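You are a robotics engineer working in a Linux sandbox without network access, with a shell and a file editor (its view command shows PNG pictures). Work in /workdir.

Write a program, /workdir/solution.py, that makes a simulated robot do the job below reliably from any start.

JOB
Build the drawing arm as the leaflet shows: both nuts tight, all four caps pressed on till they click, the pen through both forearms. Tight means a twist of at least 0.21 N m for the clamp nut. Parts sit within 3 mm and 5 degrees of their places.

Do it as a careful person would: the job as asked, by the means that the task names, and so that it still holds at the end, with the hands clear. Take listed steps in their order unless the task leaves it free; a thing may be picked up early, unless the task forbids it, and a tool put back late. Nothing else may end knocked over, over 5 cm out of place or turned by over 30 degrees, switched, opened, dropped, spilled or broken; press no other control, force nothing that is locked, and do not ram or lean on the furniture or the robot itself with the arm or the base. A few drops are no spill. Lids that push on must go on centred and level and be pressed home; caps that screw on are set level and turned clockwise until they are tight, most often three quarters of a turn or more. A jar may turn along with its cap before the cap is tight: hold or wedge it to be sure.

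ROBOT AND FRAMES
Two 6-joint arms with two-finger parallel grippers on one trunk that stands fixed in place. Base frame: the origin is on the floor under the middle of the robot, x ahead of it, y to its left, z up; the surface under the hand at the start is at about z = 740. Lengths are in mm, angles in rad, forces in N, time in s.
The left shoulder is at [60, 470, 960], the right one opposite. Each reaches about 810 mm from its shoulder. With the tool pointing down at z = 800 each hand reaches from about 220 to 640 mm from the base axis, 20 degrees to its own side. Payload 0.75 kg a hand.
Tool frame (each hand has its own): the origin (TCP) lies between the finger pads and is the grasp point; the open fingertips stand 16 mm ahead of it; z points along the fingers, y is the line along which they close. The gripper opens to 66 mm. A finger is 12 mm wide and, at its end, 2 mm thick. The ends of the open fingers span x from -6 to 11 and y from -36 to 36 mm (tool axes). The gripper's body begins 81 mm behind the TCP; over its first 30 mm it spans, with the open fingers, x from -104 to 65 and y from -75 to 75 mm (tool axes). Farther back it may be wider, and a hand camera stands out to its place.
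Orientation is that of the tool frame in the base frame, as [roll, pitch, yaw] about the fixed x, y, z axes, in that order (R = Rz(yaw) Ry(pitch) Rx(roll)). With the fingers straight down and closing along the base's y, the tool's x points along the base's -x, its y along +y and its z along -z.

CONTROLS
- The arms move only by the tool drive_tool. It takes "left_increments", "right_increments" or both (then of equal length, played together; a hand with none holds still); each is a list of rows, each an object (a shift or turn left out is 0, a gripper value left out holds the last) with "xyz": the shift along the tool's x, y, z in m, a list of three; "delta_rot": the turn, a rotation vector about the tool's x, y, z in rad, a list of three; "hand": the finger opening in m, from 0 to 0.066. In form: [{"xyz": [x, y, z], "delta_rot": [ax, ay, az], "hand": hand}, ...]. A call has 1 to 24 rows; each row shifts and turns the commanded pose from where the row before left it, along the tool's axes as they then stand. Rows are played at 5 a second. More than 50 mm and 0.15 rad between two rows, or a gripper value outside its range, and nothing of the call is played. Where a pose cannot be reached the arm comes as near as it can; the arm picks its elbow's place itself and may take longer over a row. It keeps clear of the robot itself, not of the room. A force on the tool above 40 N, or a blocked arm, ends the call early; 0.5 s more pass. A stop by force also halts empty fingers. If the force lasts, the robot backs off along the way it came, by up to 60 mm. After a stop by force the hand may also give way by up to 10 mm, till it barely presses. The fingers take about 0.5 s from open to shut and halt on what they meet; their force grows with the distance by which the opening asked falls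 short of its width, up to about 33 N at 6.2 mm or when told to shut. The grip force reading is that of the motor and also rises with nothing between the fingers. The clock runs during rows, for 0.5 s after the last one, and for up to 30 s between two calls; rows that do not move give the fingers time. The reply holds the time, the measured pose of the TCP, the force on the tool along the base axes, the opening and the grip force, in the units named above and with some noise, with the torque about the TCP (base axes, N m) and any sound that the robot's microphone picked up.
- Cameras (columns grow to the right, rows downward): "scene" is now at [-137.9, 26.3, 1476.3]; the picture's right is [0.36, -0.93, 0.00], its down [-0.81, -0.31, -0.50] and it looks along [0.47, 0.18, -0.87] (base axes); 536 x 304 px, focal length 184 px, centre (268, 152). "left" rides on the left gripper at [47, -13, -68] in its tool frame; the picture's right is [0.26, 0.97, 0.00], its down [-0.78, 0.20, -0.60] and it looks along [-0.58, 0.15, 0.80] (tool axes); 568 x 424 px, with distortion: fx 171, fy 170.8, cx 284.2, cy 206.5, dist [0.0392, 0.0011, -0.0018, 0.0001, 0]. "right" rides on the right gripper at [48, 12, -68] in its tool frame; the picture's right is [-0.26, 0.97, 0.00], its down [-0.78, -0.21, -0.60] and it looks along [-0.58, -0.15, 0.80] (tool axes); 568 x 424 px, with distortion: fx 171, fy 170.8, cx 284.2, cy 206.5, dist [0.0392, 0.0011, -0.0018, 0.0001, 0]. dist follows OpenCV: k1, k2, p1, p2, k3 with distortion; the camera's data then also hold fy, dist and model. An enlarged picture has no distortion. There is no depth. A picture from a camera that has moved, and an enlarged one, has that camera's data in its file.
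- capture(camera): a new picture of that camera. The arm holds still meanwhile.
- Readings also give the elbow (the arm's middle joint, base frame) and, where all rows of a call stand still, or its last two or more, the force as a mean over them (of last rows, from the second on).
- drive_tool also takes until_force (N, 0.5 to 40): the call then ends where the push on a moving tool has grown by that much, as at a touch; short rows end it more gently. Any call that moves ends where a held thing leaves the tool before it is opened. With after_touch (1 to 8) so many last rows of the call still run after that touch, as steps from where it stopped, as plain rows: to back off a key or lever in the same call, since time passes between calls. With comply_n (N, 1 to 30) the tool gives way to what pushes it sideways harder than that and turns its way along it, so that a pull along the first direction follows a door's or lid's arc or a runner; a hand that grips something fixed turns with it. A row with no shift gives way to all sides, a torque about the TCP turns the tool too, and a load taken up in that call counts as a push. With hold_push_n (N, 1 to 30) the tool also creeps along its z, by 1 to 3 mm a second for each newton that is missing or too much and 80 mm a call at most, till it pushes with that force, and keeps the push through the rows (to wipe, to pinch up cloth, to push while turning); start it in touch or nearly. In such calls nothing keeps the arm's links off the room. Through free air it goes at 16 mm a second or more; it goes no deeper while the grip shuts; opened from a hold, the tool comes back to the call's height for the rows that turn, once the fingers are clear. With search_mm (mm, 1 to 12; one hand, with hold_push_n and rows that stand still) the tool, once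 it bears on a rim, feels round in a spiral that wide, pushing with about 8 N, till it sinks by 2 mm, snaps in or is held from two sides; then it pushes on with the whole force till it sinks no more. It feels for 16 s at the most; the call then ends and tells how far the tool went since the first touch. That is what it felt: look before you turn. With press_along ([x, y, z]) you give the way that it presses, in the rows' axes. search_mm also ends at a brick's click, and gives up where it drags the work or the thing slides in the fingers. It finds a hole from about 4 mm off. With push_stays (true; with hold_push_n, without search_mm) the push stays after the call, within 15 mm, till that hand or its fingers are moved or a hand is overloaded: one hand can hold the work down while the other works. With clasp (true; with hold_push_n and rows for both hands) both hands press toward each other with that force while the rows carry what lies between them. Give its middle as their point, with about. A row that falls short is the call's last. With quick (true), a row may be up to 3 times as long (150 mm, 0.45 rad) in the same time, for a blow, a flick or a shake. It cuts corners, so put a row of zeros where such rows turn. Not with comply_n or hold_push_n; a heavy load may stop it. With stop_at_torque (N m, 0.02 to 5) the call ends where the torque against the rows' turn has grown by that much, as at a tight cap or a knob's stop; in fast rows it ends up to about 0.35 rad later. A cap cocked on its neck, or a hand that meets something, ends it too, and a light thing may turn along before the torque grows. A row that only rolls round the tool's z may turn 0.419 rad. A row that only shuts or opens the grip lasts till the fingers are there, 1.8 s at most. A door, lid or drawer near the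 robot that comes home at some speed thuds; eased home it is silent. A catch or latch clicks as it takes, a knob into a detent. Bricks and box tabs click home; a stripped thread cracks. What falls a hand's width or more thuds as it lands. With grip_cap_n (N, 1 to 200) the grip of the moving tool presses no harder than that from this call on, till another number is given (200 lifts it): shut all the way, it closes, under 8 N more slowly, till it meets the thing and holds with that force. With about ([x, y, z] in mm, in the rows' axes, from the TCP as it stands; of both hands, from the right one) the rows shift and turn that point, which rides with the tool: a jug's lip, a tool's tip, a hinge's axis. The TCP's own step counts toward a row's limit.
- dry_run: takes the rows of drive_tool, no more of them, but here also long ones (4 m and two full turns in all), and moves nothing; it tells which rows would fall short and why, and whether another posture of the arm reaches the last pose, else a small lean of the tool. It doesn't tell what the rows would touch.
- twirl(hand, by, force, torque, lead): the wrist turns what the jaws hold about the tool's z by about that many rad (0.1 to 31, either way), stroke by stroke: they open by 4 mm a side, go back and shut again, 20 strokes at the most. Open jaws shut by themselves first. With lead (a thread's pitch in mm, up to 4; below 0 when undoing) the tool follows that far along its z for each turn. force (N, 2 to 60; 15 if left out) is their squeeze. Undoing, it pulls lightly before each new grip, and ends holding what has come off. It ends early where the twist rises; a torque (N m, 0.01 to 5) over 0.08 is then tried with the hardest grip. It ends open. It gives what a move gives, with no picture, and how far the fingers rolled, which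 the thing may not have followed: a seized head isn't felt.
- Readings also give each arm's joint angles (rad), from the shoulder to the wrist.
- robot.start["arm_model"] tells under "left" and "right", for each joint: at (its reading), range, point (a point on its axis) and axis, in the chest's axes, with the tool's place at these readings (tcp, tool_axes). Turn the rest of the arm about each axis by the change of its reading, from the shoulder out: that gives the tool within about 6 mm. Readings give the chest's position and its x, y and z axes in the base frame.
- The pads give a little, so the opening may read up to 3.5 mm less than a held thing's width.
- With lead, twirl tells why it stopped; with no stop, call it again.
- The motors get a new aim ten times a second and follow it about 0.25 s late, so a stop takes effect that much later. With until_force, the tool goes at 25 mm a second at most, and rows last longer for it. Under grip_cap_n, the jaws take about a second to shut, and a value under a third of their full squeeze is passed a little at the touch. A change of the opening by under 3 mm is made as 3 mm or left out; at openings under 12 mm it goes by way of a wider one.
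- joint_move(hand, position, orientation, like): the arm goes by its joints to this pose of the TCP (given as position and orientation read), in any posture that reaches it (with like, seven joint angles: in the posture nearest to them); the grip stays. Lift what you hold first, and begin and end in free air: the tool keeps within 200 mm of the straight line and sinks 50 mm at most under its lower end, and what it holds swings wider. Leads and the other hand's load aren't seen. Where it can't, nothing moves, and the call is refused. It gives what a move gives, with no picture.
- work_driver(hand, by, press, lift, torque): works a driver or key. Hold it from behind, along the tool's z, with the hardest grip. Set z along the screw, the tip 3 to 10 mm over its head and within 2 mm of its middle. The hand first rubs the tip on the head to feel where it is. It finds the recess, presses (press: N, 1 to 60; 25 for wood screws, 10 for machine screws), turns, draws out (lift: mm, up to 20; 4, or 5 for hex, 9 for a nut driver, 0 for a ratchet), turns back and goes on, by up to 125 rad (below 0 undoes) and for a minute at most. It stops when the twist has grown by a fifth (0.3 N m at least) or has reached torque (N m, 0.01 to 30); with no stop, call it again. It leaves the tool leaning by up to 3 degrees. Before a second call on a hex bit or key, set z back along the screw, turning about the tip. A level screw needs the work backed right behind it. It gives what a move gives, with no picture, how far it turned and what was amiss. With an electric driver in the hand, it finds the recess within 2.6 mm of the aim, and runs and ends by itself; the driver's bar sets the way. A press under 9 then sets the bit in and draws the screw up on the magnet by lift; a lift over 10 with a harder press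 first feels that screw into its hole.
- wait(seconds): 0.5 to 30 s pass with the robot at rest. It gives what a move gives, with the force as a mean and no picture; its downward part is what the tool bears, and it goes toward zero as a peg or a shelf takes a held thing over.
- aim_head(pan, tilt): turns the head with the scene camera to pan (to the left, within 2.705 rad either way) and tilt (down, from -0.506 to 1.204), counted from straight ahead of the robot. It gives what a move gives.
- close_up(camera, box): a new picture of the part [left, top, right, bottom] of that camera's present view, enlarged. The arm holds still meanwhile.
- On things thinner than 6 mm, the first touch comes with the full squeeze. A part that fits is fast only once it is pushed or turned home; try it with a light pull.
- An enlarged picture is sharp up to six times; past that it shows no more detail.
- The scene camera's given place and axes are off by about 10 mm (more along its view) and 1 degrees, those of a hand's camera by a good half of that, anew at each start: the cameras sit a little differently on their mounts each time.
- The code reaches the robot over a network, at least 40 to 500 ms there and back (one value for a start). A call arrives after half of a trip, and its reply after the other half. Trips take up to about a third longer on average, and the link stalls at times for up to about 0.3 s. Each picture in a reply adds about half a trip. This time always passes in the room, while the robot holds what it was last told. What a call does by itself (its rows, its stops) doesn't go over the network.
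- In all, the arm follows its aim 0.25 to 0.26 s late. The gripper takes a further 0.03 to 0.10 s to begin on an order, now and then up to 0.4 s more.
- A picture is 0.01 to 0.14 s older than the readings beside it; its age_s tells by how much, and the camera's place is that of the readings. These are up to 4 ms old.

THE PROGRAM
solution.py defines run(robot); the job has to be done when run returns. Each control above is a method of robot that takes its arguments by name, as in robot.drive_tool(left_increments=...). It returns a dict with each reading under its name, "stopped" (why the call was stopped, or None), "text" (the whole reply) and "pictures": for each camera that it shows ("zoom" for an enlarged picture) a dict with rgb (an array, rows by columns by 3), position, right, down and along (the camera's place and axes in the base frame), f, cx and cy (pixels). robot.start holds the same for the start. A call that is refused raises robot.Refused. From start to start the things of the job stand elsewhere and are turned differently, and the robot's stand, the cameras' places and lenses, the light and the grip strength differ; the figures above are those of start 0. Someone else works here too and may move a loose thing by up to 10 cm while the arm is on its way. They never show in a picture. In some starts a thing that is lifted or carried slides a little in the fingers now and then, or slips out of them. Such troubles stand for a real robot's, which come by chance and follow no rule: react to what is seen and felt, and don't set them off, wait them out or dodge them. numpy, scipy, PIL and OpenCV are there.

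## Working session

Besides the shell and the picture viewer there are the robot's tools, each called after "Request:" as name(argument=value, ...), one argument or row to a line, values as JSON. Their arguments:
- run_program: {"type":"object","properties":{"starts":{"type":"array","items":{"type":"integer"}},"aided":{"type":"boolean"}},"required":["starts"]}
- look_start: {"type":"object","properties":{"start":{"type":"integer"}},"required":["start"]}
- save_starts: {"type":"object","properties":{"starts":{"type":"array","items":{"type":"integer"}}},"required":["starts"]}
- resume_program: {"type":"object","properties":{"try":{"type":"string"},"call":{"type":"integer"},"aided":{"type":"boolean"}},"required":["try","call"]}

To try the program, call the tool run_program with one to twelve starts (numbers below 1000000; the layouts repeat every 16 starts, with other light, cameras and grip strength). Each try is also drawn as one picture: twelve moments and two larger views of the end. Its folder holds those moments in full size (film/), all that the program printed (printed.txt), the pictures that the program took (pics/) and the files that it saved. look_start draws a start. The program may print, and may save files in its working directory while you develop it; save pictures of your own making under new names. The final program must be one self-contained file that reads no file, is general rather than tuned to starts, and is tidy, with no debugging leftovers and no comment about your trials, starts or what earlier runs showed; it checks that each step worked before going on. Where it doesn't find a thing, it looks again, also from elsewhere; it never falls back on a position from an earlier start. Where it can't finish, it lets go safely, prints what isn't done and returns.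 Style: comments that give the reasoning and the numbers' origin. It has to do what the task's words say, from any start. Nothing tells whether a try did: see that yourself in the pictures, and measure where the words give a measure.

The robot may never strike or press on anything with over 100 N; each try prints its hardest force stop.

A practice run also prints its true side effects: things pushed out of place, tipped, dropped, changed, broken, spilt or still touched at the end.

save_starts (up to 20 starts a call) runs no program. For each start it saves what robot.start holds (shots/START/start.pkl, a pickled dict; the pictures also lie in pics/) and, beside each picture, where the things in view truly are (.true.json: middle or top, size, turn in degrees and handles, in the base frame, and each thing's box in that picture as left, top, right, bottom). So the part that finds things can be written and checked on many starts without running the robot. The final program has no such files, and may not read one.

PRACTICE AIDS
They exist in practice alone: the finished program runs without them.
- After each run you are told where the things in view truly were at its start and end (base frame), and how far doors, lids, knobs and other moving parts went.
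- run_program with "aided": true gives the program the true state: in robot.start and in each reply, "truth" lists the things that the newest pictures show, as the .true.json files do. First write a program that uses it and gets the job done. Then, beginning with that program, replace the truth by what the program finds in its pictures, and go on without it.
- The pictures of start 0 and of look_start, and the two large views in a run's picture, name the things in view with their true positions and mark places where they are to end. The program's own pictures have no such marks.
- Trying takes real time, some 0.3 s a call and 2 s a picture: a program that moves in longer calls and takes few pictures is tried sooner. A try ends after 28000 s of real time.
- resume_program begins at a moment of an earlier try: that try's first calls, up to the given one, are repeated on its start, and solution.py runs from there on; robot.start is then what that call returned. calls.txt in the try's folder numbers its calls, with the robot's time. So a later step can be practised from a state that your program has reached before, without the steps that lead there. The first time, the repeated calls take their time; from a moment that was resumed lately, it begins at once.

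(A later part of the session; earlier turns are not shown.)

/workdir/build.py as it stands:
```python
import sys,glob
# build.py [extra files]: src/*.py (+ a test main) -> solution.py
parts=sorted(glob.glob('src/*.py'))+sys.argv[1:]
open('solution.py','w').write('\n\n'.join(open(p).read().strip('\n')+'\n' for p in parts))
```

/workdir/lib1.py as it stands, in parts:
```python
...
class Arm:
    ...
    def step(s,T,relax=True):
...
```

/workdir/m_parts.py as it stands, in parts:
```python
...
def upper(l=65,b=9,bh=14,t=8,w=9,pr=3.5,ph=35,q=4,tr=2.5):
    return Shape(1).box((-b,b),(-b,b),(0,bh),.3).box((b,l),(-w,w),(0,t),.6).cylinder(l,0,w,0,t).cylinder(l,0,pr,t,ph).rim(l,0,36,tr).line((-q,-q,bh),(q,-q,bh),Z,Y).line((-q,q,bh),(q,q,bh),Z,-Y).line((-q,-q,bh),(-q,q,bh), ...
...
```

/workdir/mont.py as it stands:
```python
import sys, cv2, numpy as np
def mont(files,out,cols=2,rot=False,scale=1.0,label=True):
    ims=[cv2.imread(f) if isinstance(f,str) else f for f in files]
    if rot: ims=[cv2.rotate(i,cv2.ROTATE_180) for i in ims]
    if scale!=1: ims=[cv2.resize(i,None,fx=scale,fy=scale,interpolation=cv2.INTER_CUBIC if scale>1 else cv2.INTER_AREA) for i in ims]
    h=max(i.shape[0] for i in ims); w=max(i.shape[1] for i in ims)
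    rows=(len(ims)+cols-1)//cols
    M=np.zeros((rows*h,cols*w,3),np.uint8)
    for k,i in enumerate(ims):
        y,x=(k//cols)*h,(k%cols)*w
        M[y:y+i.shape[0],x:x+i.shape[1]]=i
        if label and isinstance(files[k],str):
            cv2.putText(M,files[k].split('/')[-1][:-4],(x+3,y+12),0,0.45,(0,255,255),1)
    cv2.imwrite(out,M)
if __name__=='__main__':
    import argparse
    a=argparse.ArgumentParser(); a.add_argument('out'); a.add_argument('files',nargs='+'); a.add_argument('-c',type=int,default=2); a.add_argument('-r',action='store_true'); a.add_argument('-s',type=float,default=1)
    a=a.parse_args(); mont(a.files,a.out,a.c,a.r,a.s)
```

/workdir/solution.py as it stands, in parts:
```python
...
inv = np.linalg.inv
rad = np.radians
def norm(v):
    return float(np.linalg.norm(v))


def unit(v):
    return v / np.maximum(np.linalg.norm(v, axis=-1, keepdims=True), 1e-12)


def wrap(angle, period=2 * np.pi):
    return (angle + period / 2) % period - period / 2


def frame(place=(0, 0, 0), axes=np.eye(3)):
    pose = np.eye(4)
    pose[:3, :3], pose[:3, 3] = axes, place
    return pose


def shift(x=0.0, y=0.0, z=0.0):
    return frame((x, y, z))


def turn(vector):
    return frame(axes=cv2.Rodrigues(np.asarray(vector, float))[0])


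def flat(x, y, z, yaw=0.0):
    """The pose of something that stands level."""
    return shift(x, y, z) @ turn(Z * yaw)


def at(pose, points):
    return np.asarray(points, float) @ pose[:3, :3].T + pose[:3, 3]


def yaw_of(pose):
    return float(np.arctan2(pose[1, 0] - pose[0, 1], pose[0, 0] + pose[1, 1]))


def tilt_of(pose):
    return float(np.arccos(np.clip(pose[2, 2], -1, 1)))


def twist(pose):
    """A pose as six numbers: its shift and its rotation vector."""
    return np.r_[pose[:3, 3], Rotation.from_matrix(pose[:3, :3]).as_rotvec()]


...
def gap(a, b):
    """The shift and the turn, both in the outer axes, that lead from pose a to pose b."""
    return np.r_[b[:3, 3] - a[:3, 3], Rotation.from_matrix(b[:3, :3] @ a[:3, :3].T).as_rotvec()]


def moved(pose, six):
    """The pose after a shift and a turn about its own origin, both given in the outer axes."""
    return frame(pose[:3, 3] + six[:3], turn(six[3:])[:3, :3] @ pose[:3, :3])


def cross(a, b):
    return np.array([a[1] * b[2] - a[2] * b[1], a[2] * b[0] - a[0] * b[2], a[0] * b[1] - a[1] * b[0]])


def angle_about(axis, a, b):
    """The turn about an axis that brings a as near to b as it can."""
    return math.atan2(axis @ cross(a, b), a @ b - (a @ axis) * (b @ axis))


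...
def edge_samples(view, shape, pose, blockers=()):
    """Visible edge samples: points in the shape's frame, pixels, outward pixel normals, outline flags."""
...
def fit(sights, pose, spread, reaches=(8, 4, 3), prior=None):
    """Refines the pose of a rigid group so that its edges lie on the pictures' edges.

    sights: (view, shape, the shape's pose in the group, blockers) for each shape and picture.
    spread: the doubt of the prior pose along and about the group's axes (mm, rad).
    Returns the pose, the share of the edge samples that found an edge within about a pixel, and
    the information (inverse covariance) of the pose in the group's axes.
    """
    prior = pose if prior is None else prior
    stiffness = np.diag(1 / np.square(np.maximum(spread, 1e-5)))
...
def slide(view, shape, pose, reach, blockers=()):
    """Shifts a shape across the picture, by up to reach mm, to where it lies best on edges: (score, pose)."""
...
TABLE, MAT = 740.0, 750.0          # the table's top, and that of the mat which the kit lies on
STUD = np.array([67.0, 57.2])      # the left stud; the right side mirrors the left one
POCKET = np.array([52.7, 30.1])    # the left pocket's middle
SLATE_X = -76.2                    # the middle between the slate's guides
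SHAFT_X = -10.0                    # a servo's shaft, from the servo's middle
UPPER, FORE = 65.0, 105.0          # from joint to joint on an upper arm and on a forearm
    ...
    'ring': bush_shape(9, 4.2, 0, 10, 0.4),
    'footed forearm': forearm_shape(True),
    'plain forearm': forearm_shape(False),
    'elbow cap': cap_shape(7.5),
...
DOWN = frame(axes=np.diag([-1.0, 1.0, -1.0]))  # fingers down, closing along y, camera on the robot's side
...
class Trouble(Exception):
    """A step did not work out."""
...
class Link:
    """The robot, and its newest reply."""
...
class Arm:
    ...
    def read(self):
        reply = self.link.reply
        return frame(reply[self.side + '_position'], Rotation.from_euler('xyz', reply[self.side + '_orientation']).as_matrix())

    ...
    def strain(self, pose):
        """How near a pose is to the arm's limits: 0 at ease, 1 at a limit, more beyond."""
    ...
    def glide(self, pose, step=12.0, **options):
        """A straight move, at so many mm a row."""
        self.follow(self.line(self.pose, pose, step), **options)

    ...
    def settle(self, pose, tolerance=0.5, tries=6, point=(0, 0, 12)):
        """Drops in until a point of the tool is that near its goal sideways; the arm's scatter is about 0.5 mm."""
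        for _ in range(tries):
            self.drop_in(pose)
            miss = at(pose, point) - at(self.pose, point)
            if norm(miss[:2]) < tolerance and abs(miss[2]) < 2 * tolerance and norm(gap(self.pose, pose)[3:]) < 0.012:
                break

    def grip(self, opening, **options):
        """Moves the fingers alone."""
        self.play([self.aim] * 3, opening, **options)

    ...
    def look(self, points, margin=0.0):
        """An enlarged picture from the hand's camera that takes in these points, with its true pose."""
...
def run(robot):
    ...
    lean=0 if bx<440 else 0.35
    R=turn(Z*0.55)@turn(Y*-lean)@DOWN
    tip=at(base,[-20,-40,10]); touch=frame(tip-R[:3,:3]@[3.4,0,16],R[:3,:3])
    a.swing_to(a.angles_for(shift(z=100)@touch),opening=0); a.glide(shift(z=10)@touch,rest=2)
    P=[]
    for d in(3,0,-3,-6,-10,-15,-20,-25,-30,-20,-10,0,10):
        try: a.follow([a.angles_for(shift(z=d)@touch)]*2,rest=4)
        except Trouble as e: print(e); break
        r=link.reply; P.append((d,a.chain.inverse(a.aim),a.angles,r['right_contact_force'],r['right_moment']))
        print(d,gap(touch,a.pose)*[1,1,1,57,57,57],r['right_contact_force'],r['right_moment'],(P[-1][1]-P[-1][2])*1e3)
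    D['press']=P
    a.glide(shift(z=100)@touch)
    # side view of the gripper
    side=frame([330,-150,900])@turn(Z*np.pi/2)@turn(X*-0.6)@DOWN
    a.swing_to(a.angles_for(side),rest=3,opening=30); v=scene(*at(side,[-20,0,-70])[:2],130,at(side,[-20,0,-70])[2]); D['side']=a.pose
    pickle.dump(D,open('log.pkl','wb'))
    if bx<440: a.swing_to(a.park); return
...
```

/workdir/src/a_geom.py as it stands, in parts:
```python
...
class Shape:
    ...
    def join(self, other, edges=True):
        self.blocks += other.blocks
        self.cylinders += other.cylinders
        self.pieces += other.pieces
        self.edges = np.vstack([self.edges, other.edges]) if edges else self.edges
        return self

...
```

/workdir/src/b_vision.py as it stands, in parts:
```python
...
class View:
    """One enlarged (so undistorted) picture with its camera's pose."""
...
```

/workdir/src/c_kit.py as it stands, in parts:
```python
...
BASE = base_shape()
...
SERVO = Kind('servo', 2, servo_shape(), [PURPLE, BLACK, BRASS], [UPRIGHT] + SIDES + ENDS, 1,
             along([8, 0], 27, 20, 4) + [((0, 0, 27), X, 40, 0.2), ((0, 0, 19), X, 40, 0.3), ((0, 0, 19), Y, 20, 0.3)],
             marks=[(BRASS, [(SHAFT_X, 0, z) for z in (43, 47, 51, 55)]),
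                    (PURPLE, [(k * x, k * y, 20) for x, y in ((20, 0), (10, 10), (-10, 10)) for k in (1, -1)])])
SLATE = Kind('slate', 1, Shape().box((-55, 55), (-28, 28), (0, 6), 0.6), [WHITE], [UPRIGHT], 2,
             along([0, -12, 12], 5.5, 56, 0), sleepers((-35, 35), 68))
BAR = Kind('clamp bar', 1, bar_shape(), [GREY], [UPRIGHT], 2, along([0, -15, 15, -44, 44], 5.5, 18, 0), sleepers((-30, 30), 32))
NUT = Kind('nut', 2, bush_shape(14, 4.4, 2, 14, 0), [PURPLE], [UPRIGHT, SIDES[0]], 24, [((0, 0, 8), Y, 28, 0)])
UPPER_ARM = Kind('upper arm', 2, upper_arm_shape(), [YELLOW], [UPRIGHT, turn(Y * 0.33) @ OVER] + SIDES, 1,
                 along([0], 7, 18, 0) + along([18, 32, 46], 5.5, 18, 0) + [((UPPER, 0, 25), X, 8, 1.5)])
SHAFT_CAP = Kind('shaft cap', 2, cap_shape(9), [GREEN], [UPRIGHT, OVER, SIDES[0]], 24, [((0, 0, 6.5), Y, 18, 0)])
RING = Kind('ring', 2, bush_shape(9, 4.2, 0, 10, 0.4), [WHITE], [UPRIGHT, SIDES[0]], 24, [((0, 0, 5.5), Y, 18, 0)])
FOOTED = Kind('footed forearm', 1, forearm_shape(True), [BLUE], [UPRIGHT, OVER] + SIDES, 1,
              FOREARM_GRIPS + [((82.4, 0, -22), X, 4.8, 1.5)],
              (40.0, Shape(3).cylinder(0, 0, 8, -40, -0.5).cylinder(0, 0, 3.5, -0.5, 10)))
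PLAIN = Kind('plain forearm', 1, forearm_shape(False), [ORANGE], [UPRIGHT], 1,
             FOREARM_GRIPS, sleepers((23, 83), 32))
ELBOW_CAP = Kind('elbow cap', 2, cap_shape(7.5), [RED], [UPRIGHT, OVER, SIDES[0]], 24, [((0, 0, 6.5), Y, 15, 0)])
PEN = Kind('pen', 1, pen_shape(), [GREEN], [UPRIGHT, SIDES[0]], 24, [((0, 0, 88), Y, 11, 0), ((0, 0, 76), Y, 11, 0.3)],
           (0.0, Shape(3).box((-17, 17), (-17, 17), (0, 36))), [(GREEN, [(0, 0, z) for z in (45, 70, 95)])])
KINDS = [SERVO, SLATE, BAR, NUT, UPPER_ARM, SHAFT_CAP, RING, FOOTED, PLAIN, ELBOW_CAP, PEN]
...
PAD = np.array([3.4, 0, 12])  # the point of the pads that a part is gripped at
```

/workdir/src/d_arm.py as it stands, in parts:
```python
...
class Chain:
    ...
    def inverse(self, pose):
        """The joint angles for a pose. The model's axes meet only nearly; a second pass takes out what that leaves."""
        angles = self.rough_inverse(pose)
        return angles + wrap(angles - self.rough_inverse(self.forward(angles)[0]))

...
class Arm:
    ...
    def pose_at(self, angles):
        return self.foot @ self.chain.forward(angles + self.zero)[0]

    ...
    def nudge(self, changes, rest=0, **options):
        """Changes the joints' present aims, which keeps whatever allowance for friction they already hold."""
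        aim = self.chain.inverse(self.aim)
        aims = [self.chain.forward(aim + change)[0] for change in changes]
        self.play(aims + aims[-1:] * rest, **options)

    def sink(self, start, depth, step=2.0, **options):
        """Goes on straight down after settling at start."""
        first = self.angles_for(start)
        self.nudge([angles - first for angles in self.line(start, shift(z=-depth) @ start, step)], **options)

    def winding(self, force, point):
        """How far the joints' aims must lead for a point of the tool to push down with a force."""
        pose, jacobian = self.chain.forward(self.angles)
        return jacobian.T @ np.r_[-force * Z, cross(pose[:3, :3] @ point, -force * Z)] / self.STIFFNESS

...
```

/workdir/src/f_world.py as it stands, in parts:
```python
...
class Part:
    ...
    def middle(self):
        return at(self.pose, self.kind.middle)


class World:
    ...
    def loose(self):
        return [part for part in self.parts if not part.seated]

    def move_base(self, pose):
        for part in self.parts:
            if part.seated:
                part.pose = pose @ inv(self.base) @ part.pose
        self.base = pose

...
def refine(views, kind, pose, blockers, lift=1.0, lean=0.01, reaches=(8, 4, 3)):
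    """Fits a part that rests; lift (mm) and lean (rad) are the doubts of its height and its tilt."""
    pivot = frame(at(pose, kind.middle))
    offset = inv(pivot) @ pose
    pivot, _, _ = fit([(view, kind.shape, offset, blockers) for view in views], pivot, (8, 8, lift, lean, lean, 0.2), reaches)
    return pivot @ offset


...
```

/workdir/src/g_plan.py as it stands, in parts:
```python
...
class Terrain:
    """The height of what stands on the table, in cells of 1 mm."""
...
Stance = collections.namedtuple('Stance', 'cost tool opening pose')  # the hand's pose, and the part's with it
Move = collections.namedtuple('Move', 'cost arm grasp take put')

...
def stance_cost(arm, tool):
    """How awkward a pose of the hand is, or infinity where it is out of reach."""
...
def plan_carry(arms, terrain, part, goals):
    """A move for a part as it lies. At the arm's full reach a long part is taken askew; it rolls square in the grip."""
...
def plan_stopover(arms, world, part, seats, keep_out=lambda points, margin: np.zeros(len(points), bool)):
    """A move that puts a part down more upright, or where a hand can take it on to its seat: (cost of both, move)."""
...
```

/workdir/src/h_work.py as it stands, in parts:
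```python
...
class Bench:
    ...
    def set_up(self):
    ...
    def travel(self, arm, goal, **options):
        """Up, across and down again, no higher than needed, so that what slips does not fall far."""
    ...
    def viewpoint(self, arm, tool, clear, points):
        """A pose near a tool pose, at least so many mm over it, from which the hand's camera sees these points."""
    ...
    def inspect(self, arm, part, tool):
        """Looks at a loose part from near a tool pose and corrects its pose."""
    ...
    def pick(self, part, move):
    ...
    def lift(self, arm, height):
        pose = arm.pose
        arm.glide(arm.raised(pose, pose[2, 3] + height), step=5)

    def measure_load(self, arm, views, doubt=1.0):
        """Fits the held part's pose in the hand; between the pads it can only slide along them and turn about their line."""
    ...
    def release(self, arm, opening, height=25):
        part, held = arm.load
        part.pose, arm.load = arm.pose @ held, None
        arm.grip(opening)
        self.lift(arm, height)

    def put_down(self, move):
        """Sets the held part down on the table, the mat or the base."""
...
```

```bash
cd /workdir && cat > src/i_build.py <<'EOF'
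# ----------------------------------------------------------------------------------------------
# Building: the leaflet's steps, and how each part is brought to its seat.
# ----------------------------------------------------------------------------------------------

class Step:
    """One part's place: its pose on the part that carries it (None: the base), and how high over it they first meet."""

    def __init__(self, name, kind, carrier, pose, entry):
        self.name, self.kind, self.carrier, self.pose, self.entry = name, kind, carrier, pose, entry
        self.part, self.done = None, False


def leaflet():
    """The steps in the leaflet's order. Heights follow from the parts' sizes."""
    sides = (('left', 1), ('right', -1))
    servos = [Step(f'{name} servo', SERVO, None, flat(*POCKET * [1, k], 10), 12) for name, k in sides]
    slate = Step('slate', SLATE, None, flat(SLATE_X, 0, 10, np.pi / 2), 4)
    bar = Step('clamp bar', BAR, None, flat(STUD[0], 0, 46, np.pi / 2), 23)
    nuts = [Step(f'{name} nut', NUT, None, flat(*STUD * [1, k], 54), 15) for name, k in sides]
    left, right = uppers = [Step(f'{name} upper arm', UPPER_ARM, servo, flat(SHAFT_X, 0, 38, k * rad(135)), 22)
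                            for (name, k), servo in zip(sides, servos)]
    shaft_caps = [Step(f'{name} shaft cap', SHAFT_CAP, servo, flat(SHAFT_X, 0, 52), 8) for (name, _), servo in zip(sides, servos)]
    layers = [Step('right ring', RING, right, flat(UPPER, 0, 8), 28), Step('footed forearm', FOOTED, left, flat(UPPER, 0, 8), 28),
              Step('left ring', RING, left, flat(UPPER, 0, 18), 18), Step('plain forearm', PLAIN, right, flat(UPPER, 0, 18), 18)]
    elbow_caps = [Step(f'{name} elbow cap', ELBOW_CAP, upper, flat(UPPER, 0, 28), 8) for (name, _), upper in zip(sides, uppers)]
    pen = Step('pen', PEN, layers[3], flat(FORE, 0, -50), 60)
    return servos + [slate, bar] + nuts + uppers + shaft_caps + layers + elbow_caps + [pen]


class Builder(Bench):
    def __init__(self, robot):
        super().__init__(robot)
        self.steps = leaflet()

    def built(self, kind):
        return [step.part for step in self.steps if step.kind is kind and step.part]

    def seat(self, step):
        """Where a step's part belongs, as things stand."""
        pose = (step.carrier.part.pose if step.carrier else self.world.base) @ step.pose
        yaw = yaw_of(pose)
        if step.kind in (FOOTED, PLAIN):
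            # The forearms meet where the circles round the two elbows cross, on the slate's side.
            left, right = (at(upper.pose, [UPPER, 0, 0]) for upper in self.built(UPPER_ARM))
            meeting = (left + right) / 2 + cross(Z, unit(left - right)) * math.sqrt(FORE ** 2 - norm(left - right) ** 2 / 4)
            if step.kind is PLAIN:
                meeting = at(self.built(FOOTED)[0].pose, [FORE, 0, 0])
            yaw = angle_about(Z, X, meeting - pose[:3, 3])
        return flat(*pose[:3, 3], yaw)

    # ------------------------------------------------------------------------------ making room

    def bring_base_near(self):
        """Slides the base to where both hands reach all of it, as far as the mat and the stands allow."""
        world, (x, y) = self.world, self.world.base[:2, 3]
        goal = flat(np.clip(425, x - 120, x), np.clip(-10, y - 85, y + 87), MAT, yaw_of(world.base))
        way = [moved(world.base, gap(world.base, goal) * share) for share in np.linspace(0, 1, 9)]

        def swept(points, margin):
            return np.any([(np.abs(at(inv(pose), points)[:, :2]) < np.array([117.5, 100]) + margin + 12).all(1) for pose in way], 0)

        for _ in range(12):
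            blocking = [part for part in world.loose() if not part.kind.stand and swept(at(part.pose, part.shape.corners), 0).any()]
            if not blocking:
                break
            self.attempt(self.move_aside, blocking[0], swept)
        self.attempt(self.drag_base, goal)

    def move_aside(self, part, swept):
        def plan():
            return plan_stopover(self.arms, self.world, part, [], swept)[1]
        self.put_down(self.fetch(part, plan))

    def drag_base(self, goal):
        """Grips the base across a pocket and slides it slowly."""
        world, choices = self.world, []
        for arm, lean, yaw in itertools.product(self.arms, rad(np.arange(-45, 46, 5)), (0, np.pi)):
            hold = flat(POCKET[0] - 12, arm.sign * POCKET[1], 18, yaw) @ turn(Y * lean) @ DOWN @ frame(-PAD)
            choices.append((stance_cost(arm, world.base @ hold) + stance_cost(arm, goal @ hold), arm, hold))
        cost, arm, hold = min(choices, key=lambda choice: choice[0])
        if cost == np.inf:
            raise Trouble('the base is out of reach')
        self.travel(arm, shift(z=60) @ world.base @ hold, opening=42, rest=2)
        self.measure_base(arm, 20)
        arm.settle(shift(z=16) @ world.base @ hold, 1.5)
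        arm.sink(shift(z=16) @ world.base @ hold, 16, step=4, rest=1)
        arm.grip(0)
        arm.glide(goal @ hold, step=5, rest=2)
        pose = arm.pose @ inv(hold)
        world.move_base(flat(*pose[:2, 3], MAT, yaw_of(pose)))
        arm.grip(42)
        self.lift(arm, 60)
        self.measure_base(arm, 20)

    def measure_base(self, arm, doubt):
        view = arm.look(at(self.world.base, [POCKET[0], 0, 20])[None], 80)
        blockers = [(part.shape, part.pose, 1.0) for part in self.world.parts]
        pose = slide(view, BASE, self.world.base, doubt, blockers)[1]
        pose, share, _ = fit([(view, BASE, np.eye(4), blockers)], pose, (10, 10, 0.7, 0.003, 0.003, 0.1), (16, 12, 8, 4, 3))
        note('base', view, [(BASE, pose)], share, gap(self.world.base, pose))
        if share < 0.5:
            raise Trouble('the base is not where it was')
        self.world.move_base(flat(*pose[:2, 3], MAT, yaw_of(pose)))

    # ------------------------------------------------------------------------------ fetching

    def fetch(self, part, plan):
        """Looks at a part, plans with what the look showed, and picks it up. Returns the move."""
        move = plan()
        for _ in range(4):
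            # Where the far view allows no plan, a close one may.
            arm, tool = (move.arm, move.take.tool) if move else self.vantage(part)
            before = part.pose
            sharp = self.inspect(arm, part, tool)
            move = plan()
            if move and sharp and move.arm is arm and norm(at(before, part.kind.middle) - part.middle) < 25:
                self.pick(part, move)
                return move
        raise Trouble(f'no way was found to take the {part.kind.name}')

    def vantage(self, part):
        """An arm and a pose of its hand to look at a part from."""
        poses = [frame(part.middle + 25 * Z) @ turn(Z * yaw) @ turn(Y * lean) @ DOWN
                 for yaw in np.arange(12) * np.pi / 6 for lean in (-0.8, -0.4, 0, 0.4, 0.7)]
        return min(itertools.product(self.arms, poses), key=lambda choice: min(stance_cost(*choice), 9 + choice[0].strain(choice[1])))

    def plan_for(self, step, part):
        """The next move for a part: straight to its seat, or to a stopover where that is much the easier."""
        seats = [self.seat(step)]
        move = plan_carry(self.arms, Terrain(self.world, part), part, seats)
        if move is None or move.cost > 2.0:
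            cost, first = plan_stopover(self.arms, self.world, part, seats)
            if first and (move is None or cost - first.cost < move.put.cost + move.grasp.cost - 0.5):
                return first._replace(final=False)
        return move

    def choose(self, step):
        """Of the loose parts of a kind, the one on the step's own side of the base."""
        parts = [part for part in self.world.loose() if part.kind is step.kind]
        if not parts:
            raise Trouble(f'no {step.kind.name} is to be seen')
        side = np.sign(at(inv(self.world.base), self.seat(step)[:3, 3])[1])
        return max(parts, key=lambda part: side * part.middle[1])

    def fit_part(self, step):
        part = self.choose(step)
        for _ in range(5):
            move = self.fetch(part, lambda: self.plan_for(step, part))
            say('move', move.arm.side, move.final, round(move.cost, 2), 'lean', np.degrees(np.arcsin(move.put.tool[2, 0])), move.grasp.middle, move.take.opening, move.put.opening)
            if move.final:
                return self.assemble(step, move)
            self.put_down(move)
        raise Trouble(f'the {part.kind.name} could not be turned the right way')

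    # ------------------------------------------------------------------------------ fitting together

    def measure_seat(self, arm, step, views):
        """Fits the base, then the part that carries the seat, each turning about the seat so that it is found best."""
        world, pivot = self.world, frame(self.seat(step)[:3, 3] + step.entry * Z)
        load = [(arm.load[0].shape, views[0].tool @ arm.load[1], 1.0)] if arm.load else []
        held = (arm.load or [])[:1]
        blockers = load + [(part.shape, part.pose, 1.0) for part in world.parts
                           if part not in held and norm(part.middle - pivot[:3, 3]) < 170]
        start = slide(views[0], BASE, world.base, 8, blockers)[1]
        offset = inv(pivot) @ world.base
        pose, share, _ = fit([(view, BASE, offset, blockers) for view in views], start @ inv(offset), (3, 3, 0.7, 0.004, 0.004, 0.05))
        pose = pose @ offset
        note('seat-base', views[0], [(BASE, pose, blockers)], share, gap(world.base, pose))
        if share < 0.5:
            raise Trouble('the base is not where it was')
        world.move_base(pose)
        if step.carrier:
            part = step.carrier.part
            blockers, offset = load + world.blockers(part.middle, part, *held), inv(pivot) @ part.pose
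            start = slide(views[0], part.shape, part.pose, 5, blockers)[1]
            pose, share, _ = fit([(view, part.shape, offset, blockers) for view in views], start @ inv(offset), (2, 2, 0.5, 0.01, 0.01, 0.05))
            note('seat-carrier', views[-1], [(part.shape, pose @ offset, blockers)], share, gap(part.pose, pose @ offset))
            part.pose = pose @ offset

    def aim(self, step, move):
        """Brings the held part near its seat and measures both from there. Returns the tool's pose for seating it."""
        arm = move.arm
        part, seat = arm.load[0], self.seat(step)
        joint = at(seat, [(4 * math.cos(a), 4 * math.sin(a), step.entry - d) for a in np.arange(8) * np.pi / 4 for d in (0, 4, 8)])
        if step.kind in (SERVO, SLATE, BAR):
            joint = at(seat, step.kind.shape.edges[::9, :3] * [1, 1, 0] + step.entry * Z)
        self.travel(arm, self.viewpoint(arm, move.put.tool, step.entry + 10, joint), rest=3)
        points = np.vstack([joint, at(arm.pose @ arm.load[1], part.shape.corners)])
        near = np.vstack([joint, at(arm.pose @ arm.load[1], [(0, 0, 0), (0, 0, 12)])])
        views = [arm.look(points, 40), arm.look(near if step.kind not in (SERVO, SLATE, BAR) else points, 11)]
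        if self.measure_load(arm, views[::-1]) < 0.5:
            raise Trouble(f'the {part.kind.name} is not in the hand as it should be')
        self.measure_seat(arm, step, views)
        return self.tool_for(arm, step, move)

    def tool_for(self, arm, step, move):
        seat = self.seat(step)
        if step.kind.fold > 1:
            tools = [seat @ alike @ inv(arm.load[1]) for alike in step.kind.alike]
            return min(tools, key=lambda tool: norm(gap(tool, move.put.tool)[3:]))
        return seat @ inv(arm.load[1])

    def assemble(self, step, move):
        arm = move.arm
        part = arm.load[0]
        tool = self.aim(step, move)
        for attempt in range(6):
            point = arm.load[1][:3, 3]
            hover = shift(z=step.entry + 2.5) @ tool
            arm.glide(shift(z=8) @ hover, step=8)
            miss = arm.settle(hover, 0.3, point)
            say('hover', miss, gap(hover, arm.pose)[3:] * 57)
            depth = min(step.entry, 7) + 2.5 - miss[2]
            arm.sink(hover, depth, step=1.5, rest=1)
            sunk = at(tool, point) + step.entry * Z - at(arm.pose, point)
            say('sunk', sunk, self.link.reply[arm.side + '_contact_force'], heard(self.link.reply))
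            if sunk[2] > min(step.entry, 7) - 3.2 or step.kind in (NUT, SHAFT_CAP, ELBOW_CAP):
                break
        else:
            raise Trouble(f'the {step.name} does not go in')
        arm.sink(shift(z=-depth) @ hover, step.entry + 2.5 - miss[2] - depth + 3 if step.kind is not NUT else 0.5, step=2.5, rest=2)
        say('home', at(tool, point) - at(arm.pose, point), self.link.reply[arm.side + '_contact_force'], heard(self.link.reply))
        if step.kind in (SHAFT_CAP, ELBOW_CAP):
            for force in (5, 10, 15, 20, 25):
                arm.nudge([arm.winding(5, point) * k / 3 for k in (1, 2, 3)], rest=1)
                say('press', force, at(tool, point) - at(arm.pose, point), self.link.reply[arm.side + '_contact_force'], heard(self.link.reply))
                if 'click' in heard(self.link.reply):
                    break
            arm.nudge([-arm.winding(force, point)], rest=1)
        self.measure_load(arm, [arm.look(at(arm.pose @ arm.load[1], part.shape.corners), 8)], 2)
        say('seen', gap(tool @ arm.load[1], arm.pose @ arm.load[1])[:3], arm.pose[:3, 3] + arm.pose[:3, :3] @ arm.load[1][:3, 3] - self.seat(step)[:3, 3])
        self.release(arm, move.put.opening)
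        part.seated, step.part, step.done = True, part, True
        view = arm.look(at(part.pose, part.shape.corners), 15)
        part.pose = refine([view], part.kind, part.pose, self.world.blockers(part.middle, part), 2, 0.03)
        note('after', view, [(part.shape, part.pose)], part.pose[:3, 3] - self.seat(step)[:3, 3], np.degrees([tilt_of(part.pose), wrap(yaw_of(part.pose) - yaw_of(self.seat(step)), 2 * np.pi / part.kind.fold)]))

    def attempt(self, action, *arguments):
        return action(*arguments)
EOF
sed -i "s/^Move = collections.namedtuple('Move', 'cost arm grasp take put')/Move = collections.namedtuple('Move', 'cost arm grasp take put final', defaults=[True])  # final: to the part's seat/" src/g_plan.py
cat > t/dbg.py <<'EOF'
import pickle, time, sys, os, traceback
np.set_printoptions(suppress=True,linewidth=200,precision=2)
def tw(p): return twist(p)*[1,1,1,57.3,57.3,57.3]
_call=Link.call
CALLS=[0]; NOTES=[0]; LOGF=open('log.txt','w'); VERBOSE=[True]
def _counted(self,name,**a):
    CALLS[0]+=1
    return _call(self,name,**a)
Link.call=_counted
def heard(r):
    t=r.get('text',''); return str(r.get('sound') or '')+' '.join(l for l in t.split('\n') if 'sound' in l.lower() or 'click' in l.lower() or 'thud' in l.lower())
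def fmt(a):
    if isinstance(a,np.ndarray) and a.shape==(6,): a=a*[1,1,1,57.3,57.3,57.3]
    if isinstance(a,(np.ndarray,list)): return '['+' '.join(f'{x:.1f}' for x in np.ravel(a))+']'
    return f'{a:.2f}' if isinstance(a,float) else str(a)
def say(*a,loud=False):
    line=f'{CALLS[0]} '+' '.join(fmt(x) for x in a); LOGF.write(line+'\n'); LOGF.flush()
    if loud: print(line)
def note(tag,view,items,*a):
    NOTES[0]+=1; im=view.rgb[...,::-1].copy()
    for it in items:
        _,px,n,o=edge_samples(view,it[0],it[1],it[2] if len(it)>2 else ())
        for p,oo in zip(px,o): cv2.circle(im,(int(round(p[0])),int(round(p[1]))),0 if len(px)>500 else 1,(255,0,255) if oo else (0,0,255),-1)
    name=f'n{CALLS[0]:04d}_{tag}'; cv2.imwrite(name+'.jpg',cv2.rotate(im,cv2.ROTATE_180)); say(tag,*a)
class Fake:
    def __init__(s,start): s.start=start
def checkpoint(b,name):
    w=b.world
    S=dict(start={k:v for k,v in b.start0.items()},reply={k:v for k,v in b.link.reply.items() if k!='pictures'},calls=CALLS[0],
      arms=[{**{k:getattr(a,k) for k in('foot','mount','zero','lag','aim','gain')},'load':a.load and (w.parts.index(a.load[0]),a.load[1])} for a in b.arms],
      bench={k:getattr(b,k) for k in('lens','eye','gain')},busy=b.busy and b.busy.side,base=w.base,mat=w.mat,
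      parts=[(p.kind.name,p.pose,p.seated) for p in w.parts],stands=[(k.name,p) for s,p in w.stands for k in KINDS if k.stand and k.stand[1] is s],
      steps=[(s.part and w.parts.index(s.part),s.done) for s in b.steps])
    pickle.dump(S,open(f'ck_{CALLS[0]}.pkl','wb')); say('CHECKPOINT',name,'t',round(b.link.reply['clock']),'cpu',round(time.process_time()))
def restore(robot,path):
    S=pickle.load(open(path,'rb')); b=Builder(Fake(S['start'])); b.link.robot=robot; b.start0=S['start']
    b.link.reply={**S['start'],**S['reply'],**(robot.start if robot else {})}; CALLS[0]=S['calls']; K={k.name:k for k in KINDS}
    w=b.world=World(S['base']); w.mat=S['mat']
    for n,p,s in S['parts']: w.parts.append(Part(K[n],p)); w.parts[-1].seated=s
    w.stands=[(K[n].stand[1],p) for n,p in S['stands']]
    for a,d in zip(b.arms,S['arms']):
        for k,v in d.items(): setattr(a,k,v)
        if a.load: a.load=(w.parts[a.load[0]],a.load[1])
        if S['busy']==a.side: b.busy=a
    for k,v in S['bench'].items(): setattr(b,k,v)
    for s,(i,d) in zip(b.steps,S['steps']): s.part,s.done=(None if i is None else w.parts[i]),d
    return b
def resumed(robot):
    import glob
    if robot.start['clock']>0:
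        for f in sorted(glob.glob('/workdir/runs/*/ck_*.pkl'),key=os.path.getmtime)[::-1]:
            r=pickle.load(open(f,'rb'))['reply']
            if abs(r['clock']-robot.start['clock'])<3 and norm(np.array(r['left_position'])-robot.start['left_position'])<3 and norm(np.array(r['right_position'])-robot.start['right_position'])<3:
                print('restored',f,r['clock'],robot.start['clock']); return restore(robot,f)
        raise Exception('no checkpoint')
EOF
cat > t/main1.py <<'EOF'
def run(robot):
    b=resumed(robot)
    if not b:
        b=Builder(robot); b.start0=dict(robot.start); b.set_up(); checkpoint(b,'set up')
    try:
        if not any(s.done for s in b.steps) and norm(b.world.base[:2,3]-b.world.mat[:2,3])<5:
            b.bring_base_near(); checkpoint(b,'dragged')
        for s in b.steps:
            if not s.done:
                say('STEP',s.name); b.fit_part(s); checkpoint(b,s.name)
                if s.name==STOP: break
    except Exception: traceback.print_exc(limit=-4,file=sys.stdout)
STOP='left nut'
EOF
python3 build.py t/dbg.py t/main1.py && python3 -c "
import ast;ast.parse(open('/workdir/solution.py').read())"; python3 -m pyflakes solution.py 2>/dev/null | head
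```

```text
(no output)
```

Request:
run_program(
  starts=[12],
  aided=true,
)

```text
start 12: the program ran to its end; ended at 476 s after 191 calls; force stops 0; side effects: da servo0 is still touched; picture: runs/014_start12/film.png
truly, at the start (base frame, mm): drawing slate middle [315.0, 150.0, 761.0], turned -90.0 degrees; servo motor middle [408.0, 54.0, 780.0], turned -128.0 degrees; upper arm middle [435.0, 247.0, 768.0], turned -90.0 degrees; spacer ring middle [265.0, -250.0, 755.0], turned 60.0 degrees; footed forearm middle [515.0, 231.0, 775.0], turned -90.0 degrees; servo motor middle [282.0, -295.0, 780.0], turned 66.0 degrees; upper arm middle [380.0, 247.0, 768.0], turned -90.0 degrees; spacer ring middle [370.0, -400.0, 755.0], turned -90.0 degrees; plain forearm middle [445.0, -354.0, 763.0], turned -90.0 degrees; clamp bar middle [525.0, -340.0, 762.0], turned -90.0 degrees; felt pen middle [524.0, -470.0, 802.0], turned -90.0 degrees; shaft cap middle [312.0, 37.0, 756.0], turned 130.0 degrees; elbow cap middle [305.0, -400.0, 756.0], turned -90.0 degrees; clamp nut middle [497.0, 64.0, 757.0], turned -64.0 degrees; elbow cap middle [374.0, -558.0, 746.0], turned 37.0 degrees; clamp nut middle [445.0, -470.0, 757.0], turned -90.0 degrees
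truly, at the end (base frame, mm): drawing slate middle [315.0, 150.0, 761.0], turned -90.0 degrees; servo motor middle [479.0, 9.0, 802.0], turned -90.0 degrees; upper arm middle [435.0, 248.0, 768.0], turned -90.0 degrees; spacer ring middle [265.0, -250.0, 755.0], turned 60.0 degrees; footed forearm middle [515.0, 232.0, 775.0], turned -90.0 degrees; servo motor middle [282.0, -295.0, 780.0], turned 66.0 degrees; upper arm middle [380.0, 248.0, 768.0], turned -90.0 degrees; spacer ring middle [370.0, -400.0, 755.0], turned -90.0 degrees; plain forearm middle [445.0, -353.0, 763.0], turned -90.0 degrees; clamp bar middle [525.0, -340.0, 762.0], turned -90.0 degrees; felt pen middle [524.0, -470.0, 802.0], turned -90.0 degrees; shaft cap middle [381.0, 127.0, 756.0], turned 148.0 degrees; elbow cap middle [305.0, -400.0, 756.0], turned -90.0 degrees; clamp nut middle [382.0, 171.0, 757.0], turned 144.0 degrees; elbow cap middle [374.0, -558.0, 746.0], turned 37.0 degrees; clamp nut middle [445.0, -470.0, 757.0], turned -90.0 degrees
Traceback (most recent call last):
  File "solution.py", line 1764, in run
    say('STEP',s.name); b.fit_part(s); checkpoint(b,s.name)
                        ~~~~~~~~~~^^^
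  File "solution.py", line 1607, in fit_part
    return self.assemble(step, move)
           ~~~~~~~~~~~~~^^^^^^^^^^^^
  File "solution.py", line 1676, in assemble
    raise Trouble(f'the {step.name} does not go in')
<run_path>.Trouble: the left servo does not go in
```

```bash
cd /workdir && wc -l src/*.py | tail -12; cat runs/014_start12/log.txt; ls runs/014_start12 | tr '\n' ' '
```

```text
  236 src/a_geom.py
  180 src/b_vision.py
  172 src/c_kit.py
  252 src/d_arm.py
   56 src/e_calibrate.py
  173 src/f_world.py
  161 src/g_plan.py
  210 src/h_work.py
  239 src/i_build.py
 1679 total
64 CHECKPOINT set up t 132 cpu 24
67 inspect shaft cap 0.97 [-1.5 -0.2 0.2 0.0 0.1 3.6]
75 grip 16.80 miss [0.4 -1.2 1.2 -0.4 -0.3 0.0] [0.3 0.0 -0.5 0.0 -0.0 0.0]
77 load shaft cap 0.99 [1.5 0.7 -1.3 -0.3 -0.6 -0.1]
86 inspect nut 0.97 [-3.5 0.1 0.4 0.3 0.5 2.1]
93 grip 26.50 miss [-0.4 2.1 -0.4 0.3 0.2 -0.1] [0.8 -0.4 -0.2 -0.0 -0.2 -0.0]
95 load nut 0.95 [1.7 0.9 -0.6 0.0 -1.9 0.1]
106 inspect servo 0.85 [-0.8 0.8 0.1 -0.0 0.4 -0.2]
112 grip 18.90 miss [0.9 -0.9 0.6 0.2 -0.2 -0.4] [-0.2 0.4 -0.7 -0.1 -0.1 0.0]
114 load servo 0.84 [0.3 0.5 -0.6 0.5 -0.2 0.1]
125 base 0.95 [-0.5 -0.6 0.5 -0.1 -0.2 0.0]
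133 base 0.96 [-0.8 -0.8 0.6 -0.1 -0.2 0.7]
133 CHECKPOINT dragged t 347 cpu 48
133 STEP left servo
137 inspect servo 0.83 [0.3 1.0 -0.4 0.2 0.4 0.0]
141 grip 18.90 miss [0.8 -0.9 1.1 -0.1 -0.3 0.2] [0.5 -0.1 -0.2 -0.1 -0.1 -0.0]
142 move left True 0.71 lean 25.00 [0.0 0.0 27.0] 36 36
146 load servo 0.63 [-0.5 0.4 1.3 0.9 -1.2 -0.4]
146 seat-base 0.96 [0.1 1.2 0.6 0.0 -0.1 -0.0]
154 hover [0.2 0.4 1.1] [0.1 0.1 -0.2]
155 sunk [-1.2 1.2 -0.9] [-6.0 5.8 8.0] 
163 hover [-0.9 -0.3 -0.3] [-0.1 0.1 0.1]
164 sunk [-2.5 0.9 -0.8] [-1.8 0.2 7.2] 
172 hover [0.1 -0.2 1.9] [-0.0 -0.0 0.0]
173 sunk [-1.6 1.3 -0.7] [-2.2 1.8 8.5] 
180 hover [0.1 -0.0 0.2] [-0.0 0.0 0.0]
181 sunk [-1.9 0.8 -0.8] [-0.2 -2.3 7.0] 
187 hover [-0.4 -0.1 0.4] [-0.0 -0.0 0.3]
188 sunk [-2.8 1.0 -0.7] [1.9 -4.4 8.9] 
190 hover [0.0 0.1 -0.5] [-0.0 -0.2 -0.1]
191 sunk [-2.2 1.0 -0.7] [-2.4 1.9 7.7] 
calls.txt ck_133.pkl ck_64.pkl film film.png log.txt n0067_inspect.jpg n0077_load.jpg n0086_inspect.jpg n0095_load.jpg n0106_inspect.jpg n0114_load.jpg n0125_base.jpg n0133_base.jpg n0137_inspect.jpg n0146_load.jpg n0146_seat-base.jpg pics printed.txt solution.py 
```

```bash
cd /workdir/runs/014_start12 && python3 ../../mont.py ../../v/a.png n0077_load.jpg n0095_load.jpg n0137_inspect.jpg n0146_load.jpg n0146_seat-base.jpg film/$(ls film | tail -1) -c 3 -s 0.85
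```

```text
(no output)
```

View /workdir/v/a.png

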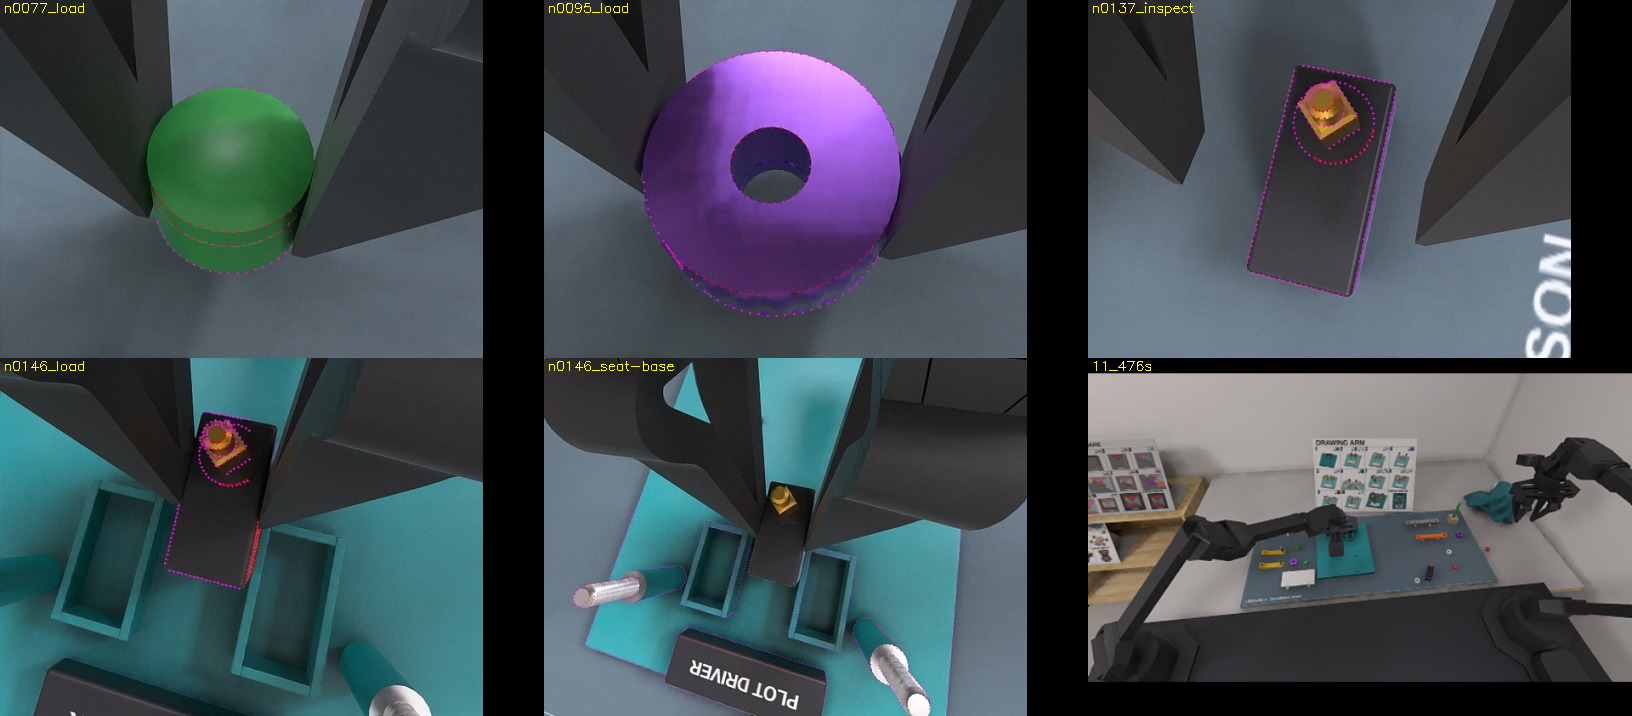

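```bash
cd /workdir && cat >> dev.py <<'EOF'
import json, os
def note(*a): pass
def say(*a,**k): print(*a)
def load_ck(path):
    g=dict(globals()); src=open('/workdir/t/dbg.py').read().replace("open('log.txt','w')","open('/tmp/log.txt','w')"); exec(src,g); return g['restore'](None,path)
def pic(run,n,cam='zoom'):
    j=json.load(open(f'/workdir/runs/{run}/pics/{n:03d}_{cam}.json')); j['rgb']=cv2.imread(f'/workdir/runs/{run}/pics/{n:03d}_{cam}.png')[...,::-1].copy(); return j
def hand_view(arm,p):
    view=View(p,arm.gain); view.angles=arm.chain.inverse(view.pose@inv(arm.given_mount)); view.tool=arm.pose_at(view.angles); view.pose=view.tool@arm.mount; return view
np.set_printoptions(suppress=True,linewidth=200,precision=2)
def tw(p): return twist(p)*[1,1,1,57.3,57.3,57.3]
EOF
ls runs/014_start12/pics | grep zoom.png | tr '\n' ' ' | sed 's/_zoom.png//g'; cat runs/014_start12/pics/137_zoom.json; sed -n 135,147p runs/014_start12/calls.txt
```

```text
006 010 013 015 018 022 025 029 032 034 037 042 044 047 050 053 059 062 064 067 069 072 073 074 075 076 077 078 079 080 081 082 084 088 100 111 122 135 144 157 166 171 180 181 135 357.9 s drive_tool
136 362.9 s drive_tool
137 363.1 s close_up
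138 366.2 s drive_tool
139 368.3 s drive_tool
140 370.5 s drive_tool
141 372.1 s drive_tool
142 373.6 s drive_tool
143 379.3 s drive_tool
144 380.3 s drive_tool
145 380.5 s close_up
146 380.9 s close_up
147 383.3 s drive_toolcat: runs/014_start12/pics/137_zoom.json: No such file or directory
```

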